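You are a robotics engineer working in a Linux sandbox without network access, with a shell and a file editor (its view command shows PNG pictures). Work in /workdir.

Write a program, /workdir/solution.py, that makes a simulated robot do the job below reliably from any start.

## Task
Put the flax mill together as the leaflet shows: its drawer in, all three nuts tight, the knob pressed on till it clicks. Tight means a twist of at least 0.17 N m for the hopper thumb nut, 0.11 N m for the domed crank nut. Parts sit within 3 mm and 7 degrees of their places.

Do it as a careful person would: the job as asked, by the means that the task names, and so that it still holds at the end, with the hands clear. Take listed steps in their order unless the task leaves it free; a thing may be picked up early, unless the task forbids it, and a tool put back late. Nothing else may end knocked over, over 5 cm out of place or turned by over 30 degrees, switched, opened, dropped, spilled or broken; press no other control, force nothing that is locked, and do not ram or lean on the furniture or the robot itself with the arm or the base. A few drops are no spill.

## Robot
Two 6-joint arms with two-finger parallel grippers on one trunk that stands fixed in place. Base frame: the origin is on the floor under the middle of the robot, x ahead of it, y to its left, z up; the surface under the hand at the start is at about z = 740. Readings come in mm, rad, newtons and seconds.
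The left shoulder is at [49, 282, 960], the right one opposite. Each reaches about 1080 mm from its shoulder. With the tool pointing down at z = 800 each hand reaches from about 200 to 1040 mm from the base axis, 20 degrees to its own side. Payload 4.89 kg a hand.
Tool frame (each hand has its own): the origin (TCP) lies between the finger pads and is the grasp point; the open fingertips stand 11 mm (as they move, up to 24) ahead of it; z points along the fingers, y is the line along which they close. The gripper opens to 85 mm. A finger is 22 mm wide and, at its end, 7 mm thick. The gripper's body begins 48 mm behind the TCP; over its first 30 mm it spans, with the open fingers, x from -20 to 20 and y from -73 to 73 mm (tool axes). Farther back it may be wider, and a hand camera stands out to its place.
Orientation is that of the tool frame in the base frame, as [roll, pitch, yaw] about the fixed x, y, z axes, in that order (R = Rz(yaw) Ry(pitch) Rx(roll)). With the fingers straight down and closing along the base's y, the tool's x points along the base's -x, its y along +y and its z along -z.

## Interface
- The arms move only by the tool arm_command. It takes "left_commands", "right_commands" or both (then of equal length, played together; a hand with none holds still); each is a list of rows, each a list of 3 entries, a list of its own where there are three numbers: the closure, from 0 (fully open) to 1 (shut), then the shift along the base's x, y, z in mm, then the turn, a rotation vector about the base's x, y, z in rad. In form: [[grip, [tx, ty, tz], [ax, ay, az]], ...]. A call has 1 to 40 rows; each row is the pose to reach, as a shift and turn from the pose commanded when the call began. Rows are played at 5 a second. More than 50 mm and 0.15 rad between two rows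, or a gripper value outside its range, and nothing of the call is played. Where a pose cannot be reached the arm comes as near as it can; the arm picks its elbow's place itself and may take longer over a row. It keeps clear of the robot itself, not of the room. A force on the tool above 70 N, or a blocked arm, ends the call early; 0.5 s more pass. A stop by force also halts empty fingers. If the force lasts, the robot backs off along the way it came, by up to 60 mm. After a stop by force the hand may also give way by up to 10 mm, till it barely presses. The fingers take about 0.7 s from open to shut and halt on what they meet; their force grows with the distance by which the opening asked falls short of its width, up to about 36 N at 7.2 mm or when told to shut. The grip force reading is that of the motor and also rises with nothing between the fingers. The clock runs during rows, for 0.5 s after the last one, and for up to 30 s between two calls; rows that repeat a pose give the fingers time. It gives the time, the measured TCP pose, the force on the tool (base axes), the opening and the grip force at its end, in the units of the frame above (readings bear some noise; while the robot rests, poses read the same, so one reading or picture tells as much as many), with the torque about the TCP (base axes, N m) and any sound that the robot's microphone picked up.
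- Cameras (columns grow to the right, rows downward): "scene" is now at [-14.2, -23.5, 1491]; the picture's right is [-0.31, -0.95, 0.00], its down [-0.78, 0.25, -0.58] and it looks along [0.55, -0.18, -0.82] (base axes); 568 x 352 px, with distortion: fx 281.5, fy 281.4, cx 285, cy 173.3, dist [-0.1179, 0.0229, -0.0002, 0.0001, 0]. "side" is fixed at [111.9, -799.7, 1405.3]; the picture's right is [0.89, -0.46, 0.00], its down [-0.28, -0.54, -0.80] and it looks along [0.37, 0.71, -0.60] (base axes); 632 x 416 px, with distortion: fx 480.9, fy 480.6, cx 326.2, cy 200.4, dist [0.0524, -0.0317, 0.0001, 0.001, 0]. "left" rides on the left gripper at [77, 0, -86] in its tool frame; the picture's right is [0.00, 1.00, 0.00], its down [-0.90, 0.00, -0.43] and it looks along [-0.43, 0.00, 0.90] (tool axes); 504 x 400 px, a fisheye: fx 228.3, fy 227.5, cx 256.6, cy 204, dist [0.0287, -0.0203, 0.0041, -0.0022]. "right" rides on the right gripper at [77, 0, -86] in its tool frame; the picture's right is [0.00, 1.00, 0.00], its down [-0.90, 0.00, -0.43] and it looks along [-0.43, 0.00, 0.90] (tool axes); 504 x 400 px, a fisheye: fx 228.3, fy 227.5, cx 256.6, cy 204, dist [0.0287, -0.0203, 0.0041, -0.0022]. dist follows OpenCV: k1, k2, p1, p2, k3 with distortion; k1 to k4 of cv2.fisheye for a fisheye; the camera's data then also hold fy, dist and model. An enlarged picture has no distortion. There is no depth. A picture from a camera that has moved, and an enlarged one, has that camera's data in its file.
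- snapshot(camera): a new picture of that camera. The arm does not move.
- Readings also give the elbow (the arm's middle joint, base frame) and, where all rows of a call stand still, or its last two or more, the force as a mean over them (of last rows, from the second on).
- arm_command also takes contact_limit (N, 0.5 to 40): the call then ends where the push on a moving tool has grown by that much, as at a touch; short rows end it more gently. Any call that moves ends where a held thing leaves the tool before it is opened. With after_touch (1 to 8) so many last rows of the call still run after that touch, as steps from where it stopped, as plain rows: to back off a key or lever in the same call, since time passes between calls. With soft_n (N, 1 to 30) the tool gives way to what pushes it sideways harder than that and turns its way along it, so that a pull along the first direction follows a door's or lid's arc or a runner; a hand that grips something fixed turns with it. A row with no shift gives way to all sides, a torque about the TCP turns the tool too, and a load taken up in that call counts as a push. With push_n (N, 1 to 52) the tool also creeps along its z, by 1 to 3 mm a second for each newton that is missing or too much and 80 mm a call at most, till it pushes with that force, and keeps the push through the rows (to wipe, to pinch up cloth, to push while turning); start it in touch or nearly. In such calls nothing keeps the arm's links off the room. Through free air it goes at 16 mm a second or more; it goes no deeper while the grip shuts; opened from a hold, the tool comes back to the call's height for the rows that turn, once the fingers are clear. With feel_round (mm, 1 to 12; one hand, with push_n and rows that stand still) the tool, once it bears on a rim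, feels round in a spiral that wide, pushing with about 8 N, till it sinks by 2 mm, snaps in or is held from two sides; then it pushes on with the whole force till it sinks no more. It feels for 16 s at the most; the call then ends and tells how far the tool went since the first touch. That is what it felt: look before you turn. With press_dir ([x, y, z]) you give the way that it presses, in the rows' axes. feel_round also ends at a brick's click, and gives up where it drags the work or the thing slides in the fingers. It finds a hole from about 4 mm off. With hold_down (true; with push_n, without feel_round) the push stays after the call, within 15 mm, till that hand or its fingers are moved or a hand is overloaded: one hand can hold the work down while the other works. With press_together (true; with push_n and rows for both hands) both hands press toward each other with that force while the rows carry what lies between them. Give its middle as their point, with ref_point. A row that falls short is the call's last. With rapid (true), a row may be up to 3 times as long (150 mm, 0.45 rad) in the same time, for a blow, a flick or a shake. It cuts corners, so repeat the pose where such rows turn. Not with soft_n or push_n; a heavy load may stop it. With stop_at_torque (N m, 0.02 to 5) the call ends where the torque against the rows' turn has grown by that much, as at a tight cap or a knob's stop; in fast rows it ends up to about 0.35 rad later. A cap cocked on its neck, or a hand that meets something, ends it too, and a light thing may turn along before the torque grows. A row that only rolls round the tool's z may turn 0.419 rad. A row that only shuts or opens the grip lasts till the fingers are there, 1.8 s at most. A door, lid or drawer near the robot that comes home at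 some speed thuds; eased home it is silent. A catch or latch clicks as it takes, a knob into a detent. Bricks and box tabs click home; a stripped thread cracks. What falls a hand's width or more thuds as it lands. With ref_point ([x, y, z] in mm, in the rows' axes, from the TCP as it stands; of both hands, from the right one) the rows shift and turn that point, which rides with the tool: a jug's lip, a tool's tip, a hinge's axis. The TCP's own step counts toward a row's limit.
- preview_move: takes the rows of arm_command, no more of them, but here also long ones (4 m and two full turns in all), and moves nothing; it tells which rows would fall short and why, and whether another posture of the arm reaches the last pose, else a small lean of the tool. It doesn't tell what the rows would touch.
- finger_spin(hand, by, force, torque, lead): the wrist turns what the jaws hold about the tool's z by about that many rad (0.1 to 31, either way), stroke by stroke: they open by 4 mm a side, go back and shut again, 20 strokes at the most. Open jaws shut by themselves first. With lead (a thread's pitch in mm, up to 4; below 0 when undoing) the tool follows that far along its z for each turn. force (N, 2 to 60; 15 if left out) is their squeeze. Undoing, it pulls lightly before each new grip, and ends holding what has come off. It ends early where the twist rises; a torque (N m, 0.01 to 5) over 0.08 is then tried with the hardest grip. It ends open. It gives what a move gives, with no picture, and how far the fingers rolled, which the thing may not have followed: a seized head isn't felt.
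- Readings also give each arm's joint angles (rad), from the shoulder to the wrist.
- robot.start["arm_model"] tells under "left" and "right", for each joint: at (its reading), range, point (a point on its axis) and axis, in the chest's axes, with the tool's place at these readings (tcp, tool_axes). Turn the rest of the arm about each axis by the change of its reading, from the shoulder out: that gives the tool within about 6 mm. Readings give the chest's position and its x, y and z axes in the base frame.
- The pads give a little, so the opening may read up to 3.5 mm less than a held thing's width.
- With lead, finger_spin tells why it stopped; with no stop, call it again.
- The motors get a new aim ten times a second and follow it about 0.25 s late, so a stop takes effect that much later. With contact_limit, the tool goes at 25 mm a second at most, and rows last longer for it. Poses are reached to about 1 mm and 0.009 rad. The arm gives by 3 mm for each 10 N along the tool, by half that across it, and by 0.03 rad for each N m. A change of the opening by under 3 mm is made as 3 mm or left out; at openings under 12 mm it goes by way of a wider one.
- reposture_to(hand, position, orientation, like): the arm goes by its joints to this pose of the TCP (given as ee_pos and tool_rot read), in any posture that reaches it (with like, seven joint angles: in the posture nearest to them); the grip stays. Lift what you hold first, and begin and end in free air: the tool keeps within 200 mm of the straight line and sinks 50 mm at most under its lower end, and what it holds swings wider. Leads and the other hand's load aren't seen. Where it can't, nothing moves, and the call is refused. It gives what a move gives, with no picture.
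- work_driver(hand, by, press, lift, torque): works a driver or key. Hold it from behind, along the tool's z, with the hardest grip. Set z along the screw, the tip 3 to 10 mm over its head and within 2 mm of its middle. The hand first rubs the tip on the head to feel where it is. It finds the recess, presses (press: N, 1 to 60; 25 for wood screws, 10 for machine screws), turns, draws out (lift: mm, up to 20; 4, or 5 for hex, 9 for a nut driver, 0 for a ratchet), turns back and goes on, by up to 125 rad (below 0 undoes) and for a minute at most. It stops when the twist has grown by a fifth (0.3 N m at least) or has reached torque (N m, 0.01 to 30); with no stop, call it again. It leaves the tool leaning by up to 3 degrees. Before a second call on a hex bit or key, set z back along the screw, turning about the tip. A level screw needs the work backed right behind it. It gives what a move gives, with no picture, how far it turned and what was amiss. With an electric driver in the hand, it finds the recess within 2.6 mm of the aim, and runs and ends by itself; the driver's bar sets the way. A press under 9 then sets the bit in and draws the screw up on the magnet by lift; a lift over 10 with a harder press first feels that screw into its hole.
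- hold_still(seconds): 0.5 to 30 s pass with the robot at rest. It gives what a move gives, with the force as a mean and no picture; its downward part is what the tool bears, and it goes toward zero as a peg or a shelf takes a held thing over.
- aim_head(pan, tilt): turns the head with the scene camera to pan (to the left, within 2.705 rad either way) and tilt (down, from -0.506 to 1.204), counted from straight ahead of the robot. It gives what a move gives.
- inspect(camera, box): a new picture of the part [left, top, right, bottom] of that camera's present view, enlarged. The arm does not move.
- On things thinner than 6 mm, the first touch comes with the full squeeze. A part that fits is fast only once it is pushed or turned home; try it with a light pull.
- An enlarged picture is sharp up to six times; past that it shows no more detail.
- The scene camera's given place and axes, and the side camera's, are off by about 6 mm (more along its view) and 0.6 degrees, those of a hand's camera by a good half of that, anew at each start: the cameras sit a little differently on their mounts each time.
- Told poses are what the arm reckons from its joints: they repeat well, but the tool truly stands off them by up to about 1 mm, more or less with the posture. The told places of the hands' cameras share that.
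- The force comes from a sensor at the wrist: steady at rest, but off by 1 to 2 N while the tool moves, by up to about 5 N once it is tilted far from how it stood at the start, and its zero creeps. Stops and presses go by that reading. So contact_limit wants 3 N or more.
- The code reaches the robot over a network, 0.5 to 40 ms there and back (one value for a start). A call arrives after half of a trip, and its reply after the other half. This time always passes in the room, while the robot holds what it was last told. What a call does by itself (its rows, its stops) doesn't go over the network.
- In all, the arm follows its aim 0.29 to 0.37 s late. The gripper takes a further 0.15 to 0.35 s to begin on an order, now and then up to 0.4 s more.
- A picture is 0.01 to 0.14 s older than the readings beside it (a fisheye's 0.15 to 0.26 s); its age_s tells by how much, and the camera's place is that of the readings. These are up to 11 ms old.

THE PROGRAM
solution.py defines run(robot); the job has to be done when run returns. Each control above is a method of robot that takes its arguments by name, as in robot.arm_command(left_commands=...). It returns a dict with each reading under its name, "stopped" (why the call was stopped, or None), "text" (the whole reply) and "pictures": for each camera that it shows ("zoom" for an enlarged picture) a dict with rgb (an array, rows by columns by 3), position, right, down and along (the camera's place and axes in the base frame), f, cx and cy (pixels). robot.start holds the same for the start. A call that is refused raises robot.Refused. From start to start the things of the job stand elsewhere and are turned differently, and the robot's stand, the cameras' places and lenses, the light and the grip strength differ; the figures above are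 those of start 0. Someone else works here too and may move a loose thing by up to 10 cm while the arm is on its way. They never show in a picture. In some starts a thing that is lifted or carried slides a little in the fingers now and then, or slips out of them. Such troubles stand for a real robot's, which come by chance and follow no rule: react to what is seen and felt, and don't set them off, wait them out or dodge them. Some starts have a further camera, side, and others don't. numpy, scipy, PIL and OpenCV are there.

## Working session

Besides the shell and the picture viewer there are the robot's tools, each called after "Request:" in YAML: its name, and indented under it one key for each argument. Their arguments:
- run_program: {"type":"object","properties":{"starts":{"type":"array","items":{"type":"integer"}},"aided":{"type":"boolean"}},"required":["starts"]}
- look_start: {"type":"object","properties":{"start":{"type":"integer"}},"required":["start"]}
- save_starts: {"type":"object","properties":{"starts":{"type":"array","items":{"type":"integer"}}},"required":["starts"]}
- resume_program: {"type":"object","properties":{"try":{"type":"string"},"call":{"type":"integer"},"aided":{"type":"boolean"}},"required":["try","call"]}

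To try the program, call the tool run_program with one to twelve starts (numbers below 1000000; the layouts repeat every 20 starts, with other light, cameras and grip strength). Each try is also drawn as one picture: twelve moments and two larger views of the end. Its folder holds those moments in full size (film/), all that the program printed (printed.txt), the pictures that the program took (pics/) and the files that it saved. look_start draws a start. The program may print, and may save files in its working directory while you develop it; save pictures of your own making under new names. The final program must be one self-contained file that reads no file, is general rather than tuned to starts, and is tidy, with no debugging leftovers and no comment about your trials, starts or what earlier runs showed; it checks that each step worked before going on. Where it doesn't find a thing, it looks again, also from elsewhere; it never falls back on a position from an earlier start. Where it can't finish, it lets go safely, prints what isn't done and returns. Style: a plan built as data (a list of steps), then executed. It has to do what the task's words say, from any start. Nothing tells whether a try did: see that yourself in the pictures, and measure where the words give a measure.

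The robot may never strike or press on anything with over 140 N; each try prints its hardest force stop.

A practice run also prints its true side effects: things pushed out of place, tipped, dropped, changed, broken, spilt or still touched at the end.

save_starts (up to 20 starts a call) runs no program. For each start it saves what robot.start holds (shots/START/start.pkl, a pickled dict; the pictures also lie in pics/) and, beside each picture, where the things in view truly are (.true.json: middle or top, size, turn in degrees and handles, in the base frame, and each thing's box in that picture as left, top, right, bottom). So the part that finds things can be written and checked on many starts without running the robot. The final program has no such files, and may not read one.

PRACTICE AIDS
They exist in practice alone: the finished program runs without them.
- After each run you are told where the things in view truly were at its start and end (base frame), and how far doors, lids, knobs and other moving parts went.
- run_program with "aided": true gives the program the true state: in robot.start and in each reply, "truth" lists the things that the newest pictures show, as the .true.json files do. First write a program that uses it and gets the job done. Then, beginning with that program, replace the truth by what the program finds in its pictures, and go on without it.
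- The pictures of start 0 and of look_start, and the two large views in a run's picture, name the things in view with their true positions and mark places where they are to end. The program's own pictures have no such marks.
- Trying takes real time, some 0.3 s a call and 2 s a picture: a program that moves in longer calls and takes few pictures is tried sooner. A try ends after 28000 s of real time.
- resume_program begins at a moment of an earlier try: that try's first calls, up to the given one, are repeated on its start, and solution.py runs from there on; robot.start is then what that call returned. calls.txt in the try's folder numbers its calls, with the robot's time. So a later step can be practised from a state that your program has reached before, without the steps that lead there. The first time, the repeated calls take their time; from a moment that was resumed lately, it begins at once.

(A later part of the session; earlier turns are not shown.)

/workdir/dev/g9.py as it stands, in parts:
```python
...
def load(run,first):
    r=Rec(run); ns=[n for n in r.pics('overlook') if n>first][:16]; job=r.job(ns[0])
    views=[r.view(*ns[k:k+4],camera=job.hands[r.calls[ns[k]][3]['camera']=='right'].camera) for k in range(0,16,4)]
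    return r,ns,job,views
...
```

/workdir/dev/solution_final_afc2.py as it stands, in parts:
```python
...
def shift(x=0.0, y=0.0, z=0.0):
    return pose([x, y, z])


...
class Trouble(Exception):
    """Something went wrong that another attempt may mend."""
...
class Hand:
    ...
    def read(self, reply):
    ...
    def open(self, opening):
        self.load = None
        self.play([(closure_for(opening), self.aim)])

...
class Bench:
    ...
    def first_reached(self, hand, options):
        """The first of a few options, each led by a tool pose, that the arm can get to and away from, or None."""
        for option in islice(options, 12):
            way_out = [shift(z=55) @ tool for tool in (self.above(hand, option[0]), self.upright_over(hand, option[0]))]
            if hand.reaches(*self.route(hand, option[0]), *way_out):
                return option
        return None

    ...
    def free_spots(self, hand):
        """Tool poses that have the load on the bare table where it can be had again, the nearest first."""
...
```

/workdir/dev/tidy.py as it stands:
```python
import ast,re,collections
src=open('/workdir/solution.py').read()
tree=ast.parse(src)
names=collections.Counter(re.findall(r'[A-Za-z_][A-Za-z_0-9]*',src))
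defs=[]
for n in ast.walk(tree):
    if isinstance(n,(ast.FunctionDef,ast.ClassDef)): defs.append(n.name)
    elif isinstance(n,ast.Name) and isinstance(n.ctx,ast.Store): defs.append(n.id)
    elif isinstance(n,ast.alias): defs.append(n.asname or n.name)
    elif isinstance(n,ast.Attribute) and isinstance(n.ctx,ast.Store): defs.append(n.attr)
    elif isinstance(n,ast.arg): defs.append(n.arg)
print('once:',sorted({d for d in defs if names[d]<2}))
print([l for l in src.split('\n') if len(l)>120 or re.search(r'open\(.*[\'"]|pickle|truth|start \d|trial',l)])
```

View /workdir/runs/060_start1086/film.png

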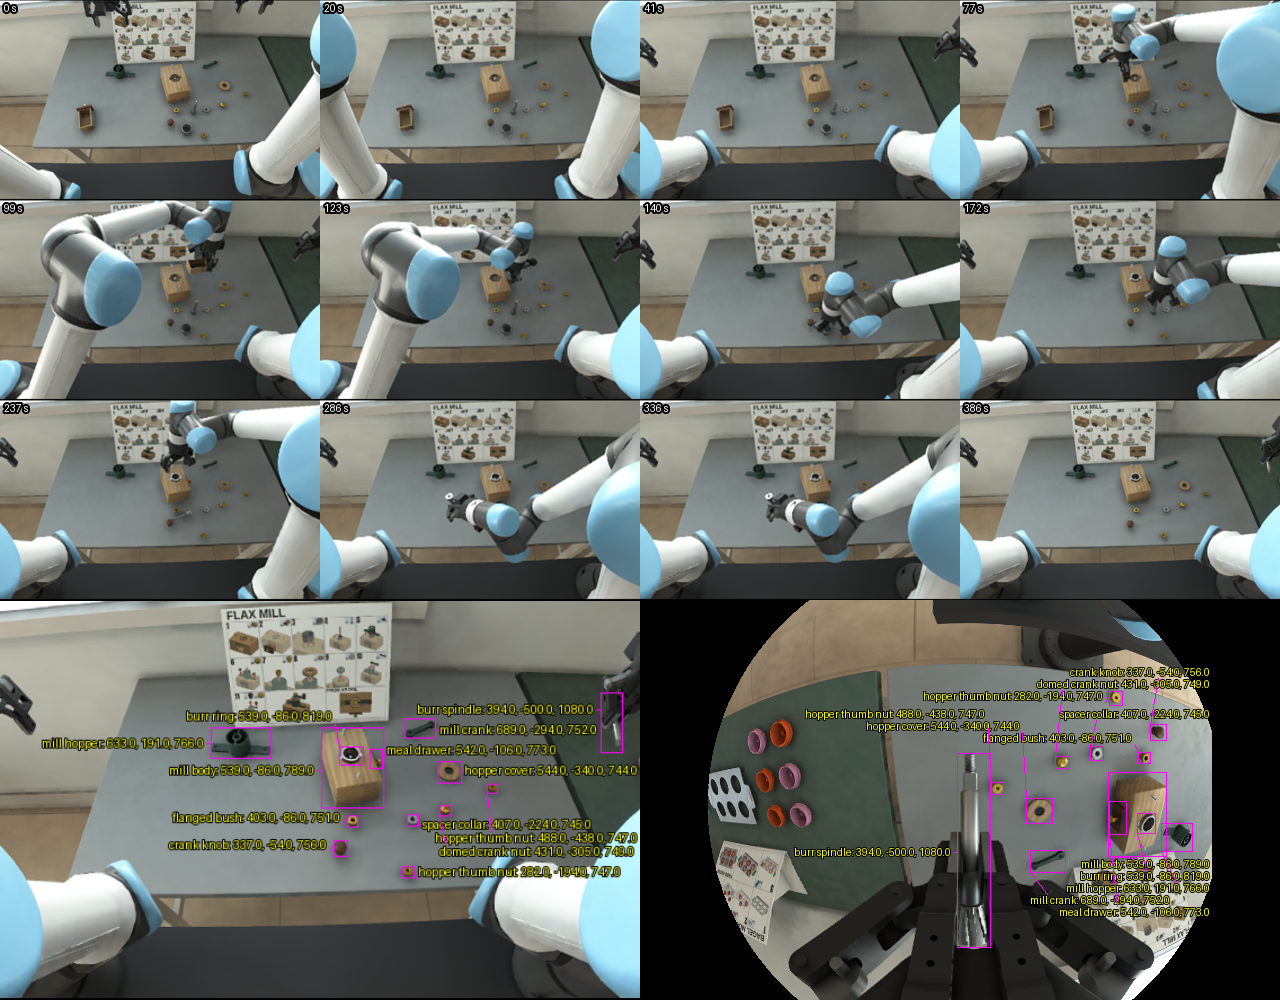

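View /workdir/dev/m_a.png

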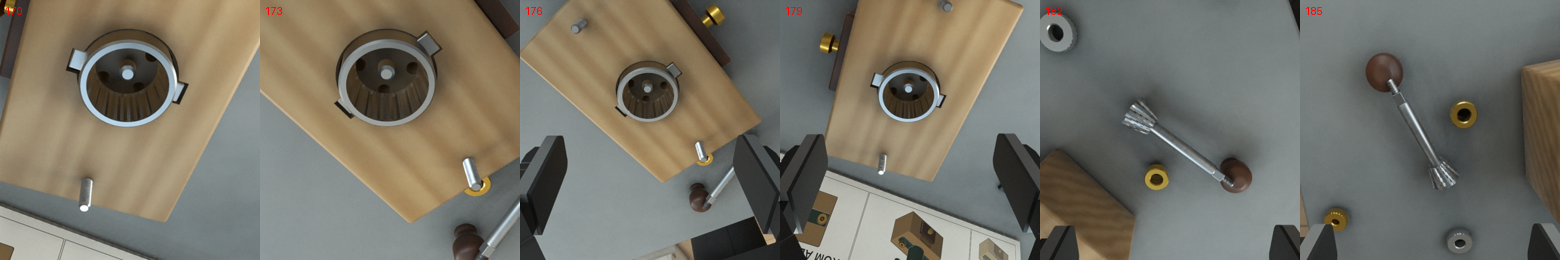

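```bash
cd /workdir && md5sum solution.py dev/solution_final_afc2.py && grep -n "def put_down" -A45 src/*.py | head -120; grep -n "def first_reached" -A25 src/*.py; grep -n "def free_spots" -A40 src/*.py
```

```text
afc2004423f2fd9618ab14aba37cf2d8  solution.py
afc2004423f2fd9618ab14aba37cf2d8  dev/solution_final_afc2.py
src/e_bench.py:556:    def put_down(self, hand):
src/e_bench.py-557-        spot = self.first_reached(hand, zip(self.free_spots(hand)))
src/e_bench.py-558-        if not spot:
src/e_bench.py-559-            raise Trouble(f'there is no room to put the {hand.load.kind} down')
src/e_bench.py-560-        tool = spot[0]
src/e_bench.py-561-        self.travel(hand, shift(z=16) @ tool, rest=0)
src/e_bench.py-562-        hand.move(shift(z=-10) @ tool, contact_limit=4)
src/e_bench.py-563-        thing = hand.load
src/e_bench.py-564-        self.release(hand, 14)
src/e_bench.py-565-        thing.settle()
src/e_bench.py-566-        self.come_up(hand)
src/e_bench.py:156:    def first_reached(self, hand, options):
src/e_bench.py-157-        """The first of a few options, each led by a tool pose, that the arm can get to and away from, or None."""
src/e_bench.py-158-        for option in islice(options, 12):
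src/e_bench.py-159-            way_out = [shift(z=55) @ tool for tool in (self.above(hand, option[0]), self.upright_over(hand, option[0]))]
src/e_bench.py-160-            if hand.reaches(*self.route(hand, option[0]), *way_out):
src/e_bench.py-161-                return option
src/e_bench.py-162-        return None
src/e_bench.py-163-
src/e_bench.py-164-    def park(self, hand):
src/e_bench.py-165-        place = pose([400, 500 * hand.sign, TABLE + 350]) @ DOWN
src/e_bench.py-166-        if apart(hand.tool, place) > 20:
src/e_bench.py-167-            self.travel(hand, place, rest=0)
src/e_bench.py-168-
src/e_bench.py-169-    def use(self, hand):
src/e_bench.py-170-        self.park(self.other(hand))
src/e_bench.py-171-        return hand
src/e_bench.py-172-
src/e_bench.py-173-    # ---- surveying
src/e_bench.py-174-
src/e_bench.py-175-    def overlook(self, stations):
src/e_bench.py-176-        """Views of the table by each hand from each station, the right hand's being mirrored."""
src/e_bench.py-177-        views = []
src/e_bench.py-178-        for x, y in stations:
src/e_bench.py-179-            for hand in sorted(self.hands, key=lambda hand: hand.sign * hand.tool[1, 3]):
src/e_bench.py-180-                station = pose([x, y * hand.sign, TABLE + 450]) @ DOWN
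src/e_bench.py-181-                lifted = self.workable(hand, shift(z=(station - hand.aim)[2, 3] * 0.6) @ hand.aim)
src/e_bench.py:529:    def free_spots(self, hand):
src/e_bench.py-530-        """Tool poses that have the load on the bare table where it can be had again, the nearest first."""
src/e_bench.py-531-        def awkwardness(tool):
src/e_bench.py-532-            again = tool @ hand.hold @ GRIPS[thing.kind].tools()[0] if upright and thing.shape.period else tool
src/e_bench.py-533-            return abs(abs(hand.wrist(again)) - pi / 2) + 0.2 * abs(hand.wrist(tool) - hand.wrist(hand.tool))
src/e_bench.py-534-
src/e_bench.py-535-        def is_free(tool):
src/e_bench.py-536-            return (hand.can_work_at(tool) and clearance(hand.carrying(tool), obstacles) > 10
src/e_bench.py-537-                    and clearance(hand.limbs(tool, hand.opening + 14), self.obstacles()) > 10)
src/e_bench.py-538-
src/e_bench.py-539-        thing, rest = hand.load, resting(hand.load.shape, hand.hold, hand.opening)
src/e_bench.py-540-        upright = tilt_of(rest @ hand.hold) < 0.1
src/e_bench.py-541-        wide = thing.shape.radius + (25 if upright else 50)
src/e_bench.py-542-        halos = [(wide, flare) for flare in ([0] if upright else [1.3, 0.6, 0])]
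src/e_bench.py-543-        places = np.array([(x, y, TABLE) for x in range(280, 760, 20) for y in range(-500, 501, 20)], float)
src/e_bench.py-544-        places = places[np.argsort(norm(places[:, :2] - thing.middle[:2], axis=1))]
src/e_bench.py-545-        obstacles, goals = self.obstacles() + self.keep_clear(), thing.goals or [self.body.middle]
src/e_bench.py-546-        for spare, (r, flare) in [*product((150, 25), halos), (25, (wide / 2.5, 0))]:
src/e_bench.py-547-            corners = (r, 0), (r, 40), (max(r, 55), 41), (max(r, 70), 140)
src/e_bench.py-548-            halo = Shape(Lathe('', [(radius + flare * z, z) for radius, z in corners]))
src/e_bench.py-549-            for place in places[self.survey.from_edge(places) > r + 30]:
src/e_bench.py-550-                taker = self.taker(thing, place, *goals)
src/e_bench.py-551-                handy = all(h.covers(place, spare=spare) for h in (hand, taker)) and taker.covers(place, *thing.goals)
src/e_bench.py-552-                if handy and clearance([(halo, shift(*place))], obstacles, 3) > 2:
src/e_bench.py-553-                    tools = sorted((pose([*place[:2], 0], k * pi / 4) @ rest for k in range(8)), key=awkwardness)
src/e_bench.py-554-                    yield from islice(filter(is_free, tools), 3)
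src/e_bench.py-555-
src/e_bench.py-556-    def put_down(self, hand):
src/e_bench.py-557-        spot = self.first_reached(hand, zip(self.free_spots(hand)))
src/e_bench.py-558-        if not spot:
src/e_bench.py-559-            raise Trouble(f'there is no room to put the {hand.load.kind} down')
src/e_bench.py-560-        tool = spot[0]
src/e_bench.py-561-        self.travel(hand, shift(z=16) @ tool, rest=0)
src/e_bench.py-562-        hand.move(shift(z=-10) @ tool, contact_limit=4)
src/e_bench.py-563-        thing = hand.load
src/e_bench.py-564-        self.release(hand, 14)
src/e_bench.py-565-        thing.settle()
src/e_bench.py-566-        self.come_up(hand)
```

```bash
cd /workdir && sed -n 95,162p src/e_bench.py; grep -n "def reaches" -A22 src/d_hand.py; grep -n "def move" -A32 src/d_hand.py; grep -n "def withdraw" -A25 src/f_job.py; grep -n "put_down" src/*.py; d=$(ls -d */060_start1086 060_start1086 2>/dev/null | head -1); echo $d; sed -n 190,215p $d/calls.txt | cut -c1-260
```

```text
    def mill_is_at(self, frame):
        change = frame @ inv(self.body.frame)
        for thing in self.fitted():
            thing.frame = change @ thing.frame

    def other(self, hand):
        return self.hands[hand is self.hands[0]]

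    def hand_for(self, *places):
        return min(self.hands, key=lambda hand: max(hand.strain(p) for p in places))

    def taker(self, thing, *places):
        """The hand that is to handle a thing at some places."""
        return self.hand_for(*places)

    # ---- moving

    def over_loose(self):
        """A height that clears the loose parts wherever they are."""
        return TABLE + 18 + max([25] + [t.shape.high[2] for t in self.loose()])

    def over_all(self):
        return max([self.over_loose()] + [t.top + 15 for t in self.fitted() if t.frame is not None])

    def above(self, hand, tool):
        return hand.lifted(tool, self.over_all())

    def route(self, hand, goal):
        """The corners of a way up, across and down to a goal. A load stays low while the way is free."""
        def across(start, end, height):
            ends = hand.lifted(start, height), hand.lifted(end, height)
            lack = max(0, height - min(lowest(hand.bodies(tool)) for tool in hand.way(*ends)))
            return [shift(z=lack) @ tool for tool in (ends[0], *hand.way(*ends))]

        def is_free(tool, obstacles, margin):
            return clearance(hand.bodies(tool), obstacles, margin) >= margin

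        corners = [hand.aim]
        if hand.load:
            way = across(hand.aim, shift(z=TABLE - goal[2, 3]) @ goal, self.over_loose())
            free = list(takewhile(lambda tool: is_free(tool, self.bodies(*self.loose()), 25), way))
            corners += free[:1] + free[-1:]
        if apart(corners[-1], goal) > 1 or norm(rotation_between(corners[-1], goal)) > 0.02:
            for extra in range(0, 241, 30):
                way = [shift(z=extra) @ tool for tool in across(corners[-1], goal, self.over_all())]
                if all(is_free(tool, self.leaflet_bodies(), 10) for tool in way[1:-1]):
                    break
            corners += [way[0], way[-1]]
        return [b for a, b in zip(corners, corners[1:]) if min(norm(b - a), norm(b - goal)) > 0.5] + [goal]

    def travel(self, hand, goal, opening=None, rest=2):
        hand.move(*self.route(hand, goal), opening=opening, rest=rest)

    def upright_over(self, hand, tool):
        """The pose high over a tool pose's wrist in which the fingers point straight down."""
        return self.cleared(hand, self.above(hand, pose([*wrist_point(tool)[:2], tool[2, 3]], yaw_of(tool)) @ DOWN))

    def come_up(self, hand):
        self.travel(hand, self.upright_over(hand, hand.aim), rest=0)

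    def first_reached(self, hand, options):
        """The first of a few options, each led by a tool pose, that the arm can get to and away from, or None."""
        for option in islice(options, 12):
            way_out = [shift(z=55) @ tool for tool in (self.above(hand, option[0]), self.upright_over(hand, option[0]))]
            if hand.reaches(*self.route(hand, option[0]), *way_out):
                return option
        return None
132:    def reaches(self, *poses):
133-        """Whether the arm could go through the poses; it does not move."""
134-        ways = [self.way(start, end) for start, end in zip([self.aim, *poses], poses)]
135-        rows = [(self.closure, tool) for way in ways for tool in way[::-4][::-1]]
136-        return 'short' not in self.robot.preview_move(**self.commands(rows))['text']
137-
138-    def play(self, rows, **options):
139-        """Plays (closure, pose) rows until they end or are stopped; tells whether they were stopped."""
140-        for k in range(0, len(rows), self.ROWS):
141-            batch = rows[k:k + self.ROWS]
142-            self.read(self.robot.arm_command(**self.commands(batch), **options))
143-            self.closure, goal = batch[-1]
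144-            if self.stopped or 'push_n' in options:
145-                self.aim = self.tool
146-                break
147-            in_touch = norm(self.force) > 5
148-            astray = norm((goal - self.tool)[:3, 3]) > 4 + 0.3 * norm(self.force)
149-            self.aim = between(goal, self.tool, 1 if astray else 0 if in_touch else 0.3)
150-        if self.load:
151-            self.load.frame = self.tool @ self.hold
152-        return bool(self.stopped)
153-
154-    def is_at(self, tool):
157:    def move(self, *poses, opening=None, rest=0, **options):
158-        """Goes through the poses; tells whether a limit among the options stopped the hand."""
159-        if not self.reaches(*poses):
160-            raise Trouble(f'the way is out of the {self.side} arm\'s reach')
161-        path = []
162-        for start, end in zip([self.aim, *poses], poses):
163-            path += path[-1:] * 2 + self.way(start, end)
164-        closure = self.closure if opening is None else closure_for(opening)
165-        stopped = self.play([(closure, tool) for tool in path + path[-1:] * rest], **options)
166-        if not (options or stopped or self.is_at(poses[-1])):
167-            stopped = self.play([(closure, tool) for tool in self.way(self.aim, poses[-1])])
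168-        if self.load and self.opening < self.load_width - 3:
169-            lost, self.load = self.load, None
170-            if not lost.fitted:
171-                lost.lose()
172-            raise Trouble(f'the {lost.kind} has left the fingers')
173-        if not options and (stopped or not self.is_at(poses[-1])):
174-            raise Trouble(f'the {self.side} hand did not get there: {self.stopped or "out of reach"}')
175-        return stopped
176-
177-    def rise(self, height, **options):
178-        return self.move(shift(z=height) @ self.aim, **options)
179-
180-    def feels_caught(self, force):
181-        """Lifts the load slowly, too little to draw it off a pin; tells whether that takes more than a force."""
182-        rows = [(self.closure, shift(z=min(z, 10)) @ self.aim) for z in range(1, 19)]
183-        return self.play(rows, contact_limit=force + 3.5) or (self.tare - self.force)[2] > force
184-
185-    def open(self, opening):
186-        self.load = None
187-        self.play([(closure_for(opening), self.aim)])
188-
189-    def pictures(self, boxes, with_load=True):
510:    def withdraw(self):
511-        for action in (self.let_go, *(partial(self.park, hand) for hand in self.hands)):
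512-            with suppress(Trouble, self.refusal):
513-                action()
514-
515-
516-class Screwing:
517-    """Turns a nut down its thread, stroke by stroke, between two angles of the wrist."""
518-
519-    PITCH, DEPTH, MOST_TURNS = 1.0, 6.0, 10
520-
521-    def __init__(self, hand, nut, start, end):
522-        self.hand, self.nut, self.start, self.end = hand, nut, start, end
523-        self.width = GRIPS[nut.kind].width
524-        self.shut, self.open = closure_for(self.width - 8), closure_for(self.width + 7.5)
525-        self.turns, self.no_twist = 0.0, 0.0
526-
527-    def left(self, tool):
528-        return self.hand.wrist(tool) - self.end
529-
530-    def roll(self, rows, closure, angle):
531-        """Adds rows that turn the hand clockwise by an angle; shut fingers follow the thread down."""
532-        n = int(abs(angle) / Hand.ROW_ROLL) + 1
533-        turns = angle / (2 * pi) * (closure != self.open)
534-        sink = turns * self.PITCH * ((self.nut.frame - rows[-1][1] @ self.hand.hold)[2, 3] < self.DEPTH)
535-        for _ in range(n):
src/e_bench.py:519:                return self.put_down(hand)
src/e_bench.py:556:    def put_down(self, hand):
src/f_job.py:499:                self.put_down(self.use(hand))
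runs/060_start1086
190 261.4 s preview_move
191 265.6 s arm_command
192 265.6 s preview_move
193 268.8 s arm_command
194 270.0 s arm_command
195 270.8 s arm_command
196 271.2 s preview_move
197 271.3 s preview_move
198 278.3 s arm_command
199 278.3 s preview_move
200 278.4 s preview_move
201 279.2 s arm_command
202 279.2 s preview_move
203 280.1 s arm_command
204 280.1 s preview_move
205 284.6 s arm_command
206 284.7 s preview_move
207 285.5 s arm_command
208 285.5 s preview_move
209 288.2 s arm_command
210 288.3 s preview_move
211 288.3 s preview_move
212 291.1 s arm_command
213 291.1 s preview_move
214 291.2 s preview_move
215 292.0 s arm_command
```

```bash
cd /workdir && ls runs/060_start1086 | head; cat runs/060_start1086/printed.txt | tail -14 | cut -c1-200
python3 - <<'E'
p='src/e_bench.py'
s=open(p).read()
old='''        spot = self.first_reached(hand, zip(self.free_spots(hand)))
        if not spot:
            raise Trouble(f'there is no room to put the {hand.load.kind} down')
        tool = spot[0]
'''
new='''        spot = self.first_reached(hand, ((shift(z=-16) @ tool, tool) for tool in self.free_spots(hand)))
        if not spot:
            raise Trouble(f'there is no room to put the {hand.load.kind} down')
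        tool = spot[1]
'''
assert old in s
open(p,'w').write(s.replace(old,new))
E
python3 dev/build.py final && python3 dev/tidy.py; diff solution.py dev/solution_final_afc2.py; md5sum solution.py; python3 -c "import solution"; grep -n "def lifted" -A6 src/d_hand.py; sed -n 490,509p src/f_job.py; sed -n 505,527p src/e_bench.py
```

```text
calls.txt
film
film.png
pics
printed.txt
solution.py
Done: find the parts.
Done: start the drawer in its slot.
Done: push the drawer home.
Done: seat the burr ring.
Trying to stand the spindle in the ring: the spindle has left the fingers.
Trying to stand the spindle in the ring: the way is out of the right arm's reach.
Trying to stand the spindle in the ring: the way is out of the right arm's reach.
Trying to stand the spindle in the ring: the way is out of the right arm's reach.
Trying to stand the spindle in the ring: the way is out of the right arm's reach.
Trying to stand the spindle in the ring: the way is out of the right arm's reach.
Trying to stand the spindle in the ring: the way is out of the right arm's reach.
Trying to stand the spindle in the ring: the way is out of the right arm's reach.
Trying to stand the spindle in the ring: the way is out of the right arm's reach.
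Not done: stand the spindle in the ring; put the hopper on; start the first thumb nut; tighten the first thumb nut; start the second thumb nut; tighten the second thumb nut; put the flanged bush in; p
once: []
[]
1557c1557
<         spot = self.first_reached(hand, ((shift(z=-16) @ tool, tool) for tool in self.free_spots(hand)))
---
>         spot = self.first_reached(hand, zip(self.free_spots(hand)))
1560c1560
<         tool = spot[1]
---
>         tool = spot[0]
cda5ae4fbfb5307de3fd2cf6bf2f32bf  solution.py
110:    def lifted(self, tool, height):
111-        """A pose raised, if need be, till all of the hand and its load is over a height."""
112-        return shift(z=max(0, height - lowest(self.bodies(tool)))) @ tool
113-
114-    def way(self, start, end):
115-        """Poses a row apart along a straight line, the wrist turning within its range."""
116-        swing = self.wrist(end) - self.wrist(start) + wrap(self.heading(end) - self.heading(start))
                self.release(hand)
            if hand.load and hand.move(self.above(hand, hand.aim), contact_limit=8):
                hand.load.fallen = True
                self.release(hand)
            hand.move(self.above(hand, hand.aim), contact_limit=30)
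            self.come_up(hand)
        for hand in self.hands:
            if hand.load:
                hand.load.fallen = True
                self.put_down(self.use(hand))

    def start_afresh(self, attempt):
        """Frees the hands and looks where everything is now, the more thoroughly the later the attempt."""
        self.let_go()
        if attempt % 3 == 0:
            for thing in self.loose():
                thing.frame = None
        if self.body.frame is not None:
            self.look_round(self.overlook(self.INNER + self.OUTER * (attempt > 1)))


    def take_aside(self, thing):
        """Takes a thing however it can be had, and puts it down in the open, as upright as can be."""
        ways = sorted(pinches(thing), key=lambda way: -round(way[0], 2))
        hands = sorted(self.hands, key=lambda hand: norm(thing.middle[:2] - hand.base))
        for margin, hand in product((5, 1.5), hands):
            roomy = ((tool, width) for merit, tool, width in ways if (margin < 5 or merit > ways[0][0] - 4)
                     and hand.can_work_at(tool) and self.has_room(hand, thing, tool, width, margin))
            way = self.first_reached(self.use(hand), roomy)
            if way:
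                tool, width = way
                hand.open(opening_for(width))
                self.travel(hand, shift(z=thing.top + 30 - tool[2, 3]) @ tool)
                self.grab(hand, thing, tool, width, 5)
                return self.put_down(hand)
        raise self.miss(thing, f'there is no room for the fingers at the {thing.kind}')

    def has_room(self, hand, thing, tool, width, margin):
        """Whether fingers can come down round a thing, and close on it at nothing but the width meant."""
        shape = TRAY if thing.kind == 'drawer' and thing.upright else thing.shape
        return all(clearance(gripper(tool, w), [(shape, thing.frame)], 1) > 0.5
                   and clearance(hand.limbs(tool, w), self.obstacles(thing), margin) >= margin
                   for w in (opening_for(width), width + 3))
```

```bash
cd /workdir && python3 - <<'E'
p='src/e_bench.py'
s=open(p).read()
s=s.replace("def first_reached(self, hand, options):","def first_reached(self, hand, options, most=12):")
s=s.replace("for option in islice(options, 12):","for option in islice(options, most):")
s=s.replace("((shift(z=-16) @ tool, tool) for tool in self.free_spots(hand)))","((shift(z=-16) @ tool, tool) for tool in self.free_spots(hand)), 48)")
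open(p,'w').write(s)
E
python3 dev/build.py final && python3 dev/tidy.py; diff solution.py dev/solution_final_afc2.py; md5sum solution.py; python3 -c "import solution"; cp solution.py dev/solution_final_v13.py
```

```text
once: []
[]
1156c1156
<     def first_reached(self, hand, options, most=12):
---
>     def first_reached(self, hand, options):
1158c1158
<         for option in islice(options, most):
---
>         for option in islice(options, 12):
1557c1557
<         spot = self.first_reached(hand, ((shift(z=-16) @ tool, tool) for tool in self.free_spots(hand)), 48)
---
>         spot = self.first_reached(hand, zip(self.free_spots(hand)))
1560c1560
<         tool = spot[1]
---
>         tool = spot[0]
3c73d860bb0c4d8cd39fd520d542310b  solution.py
```

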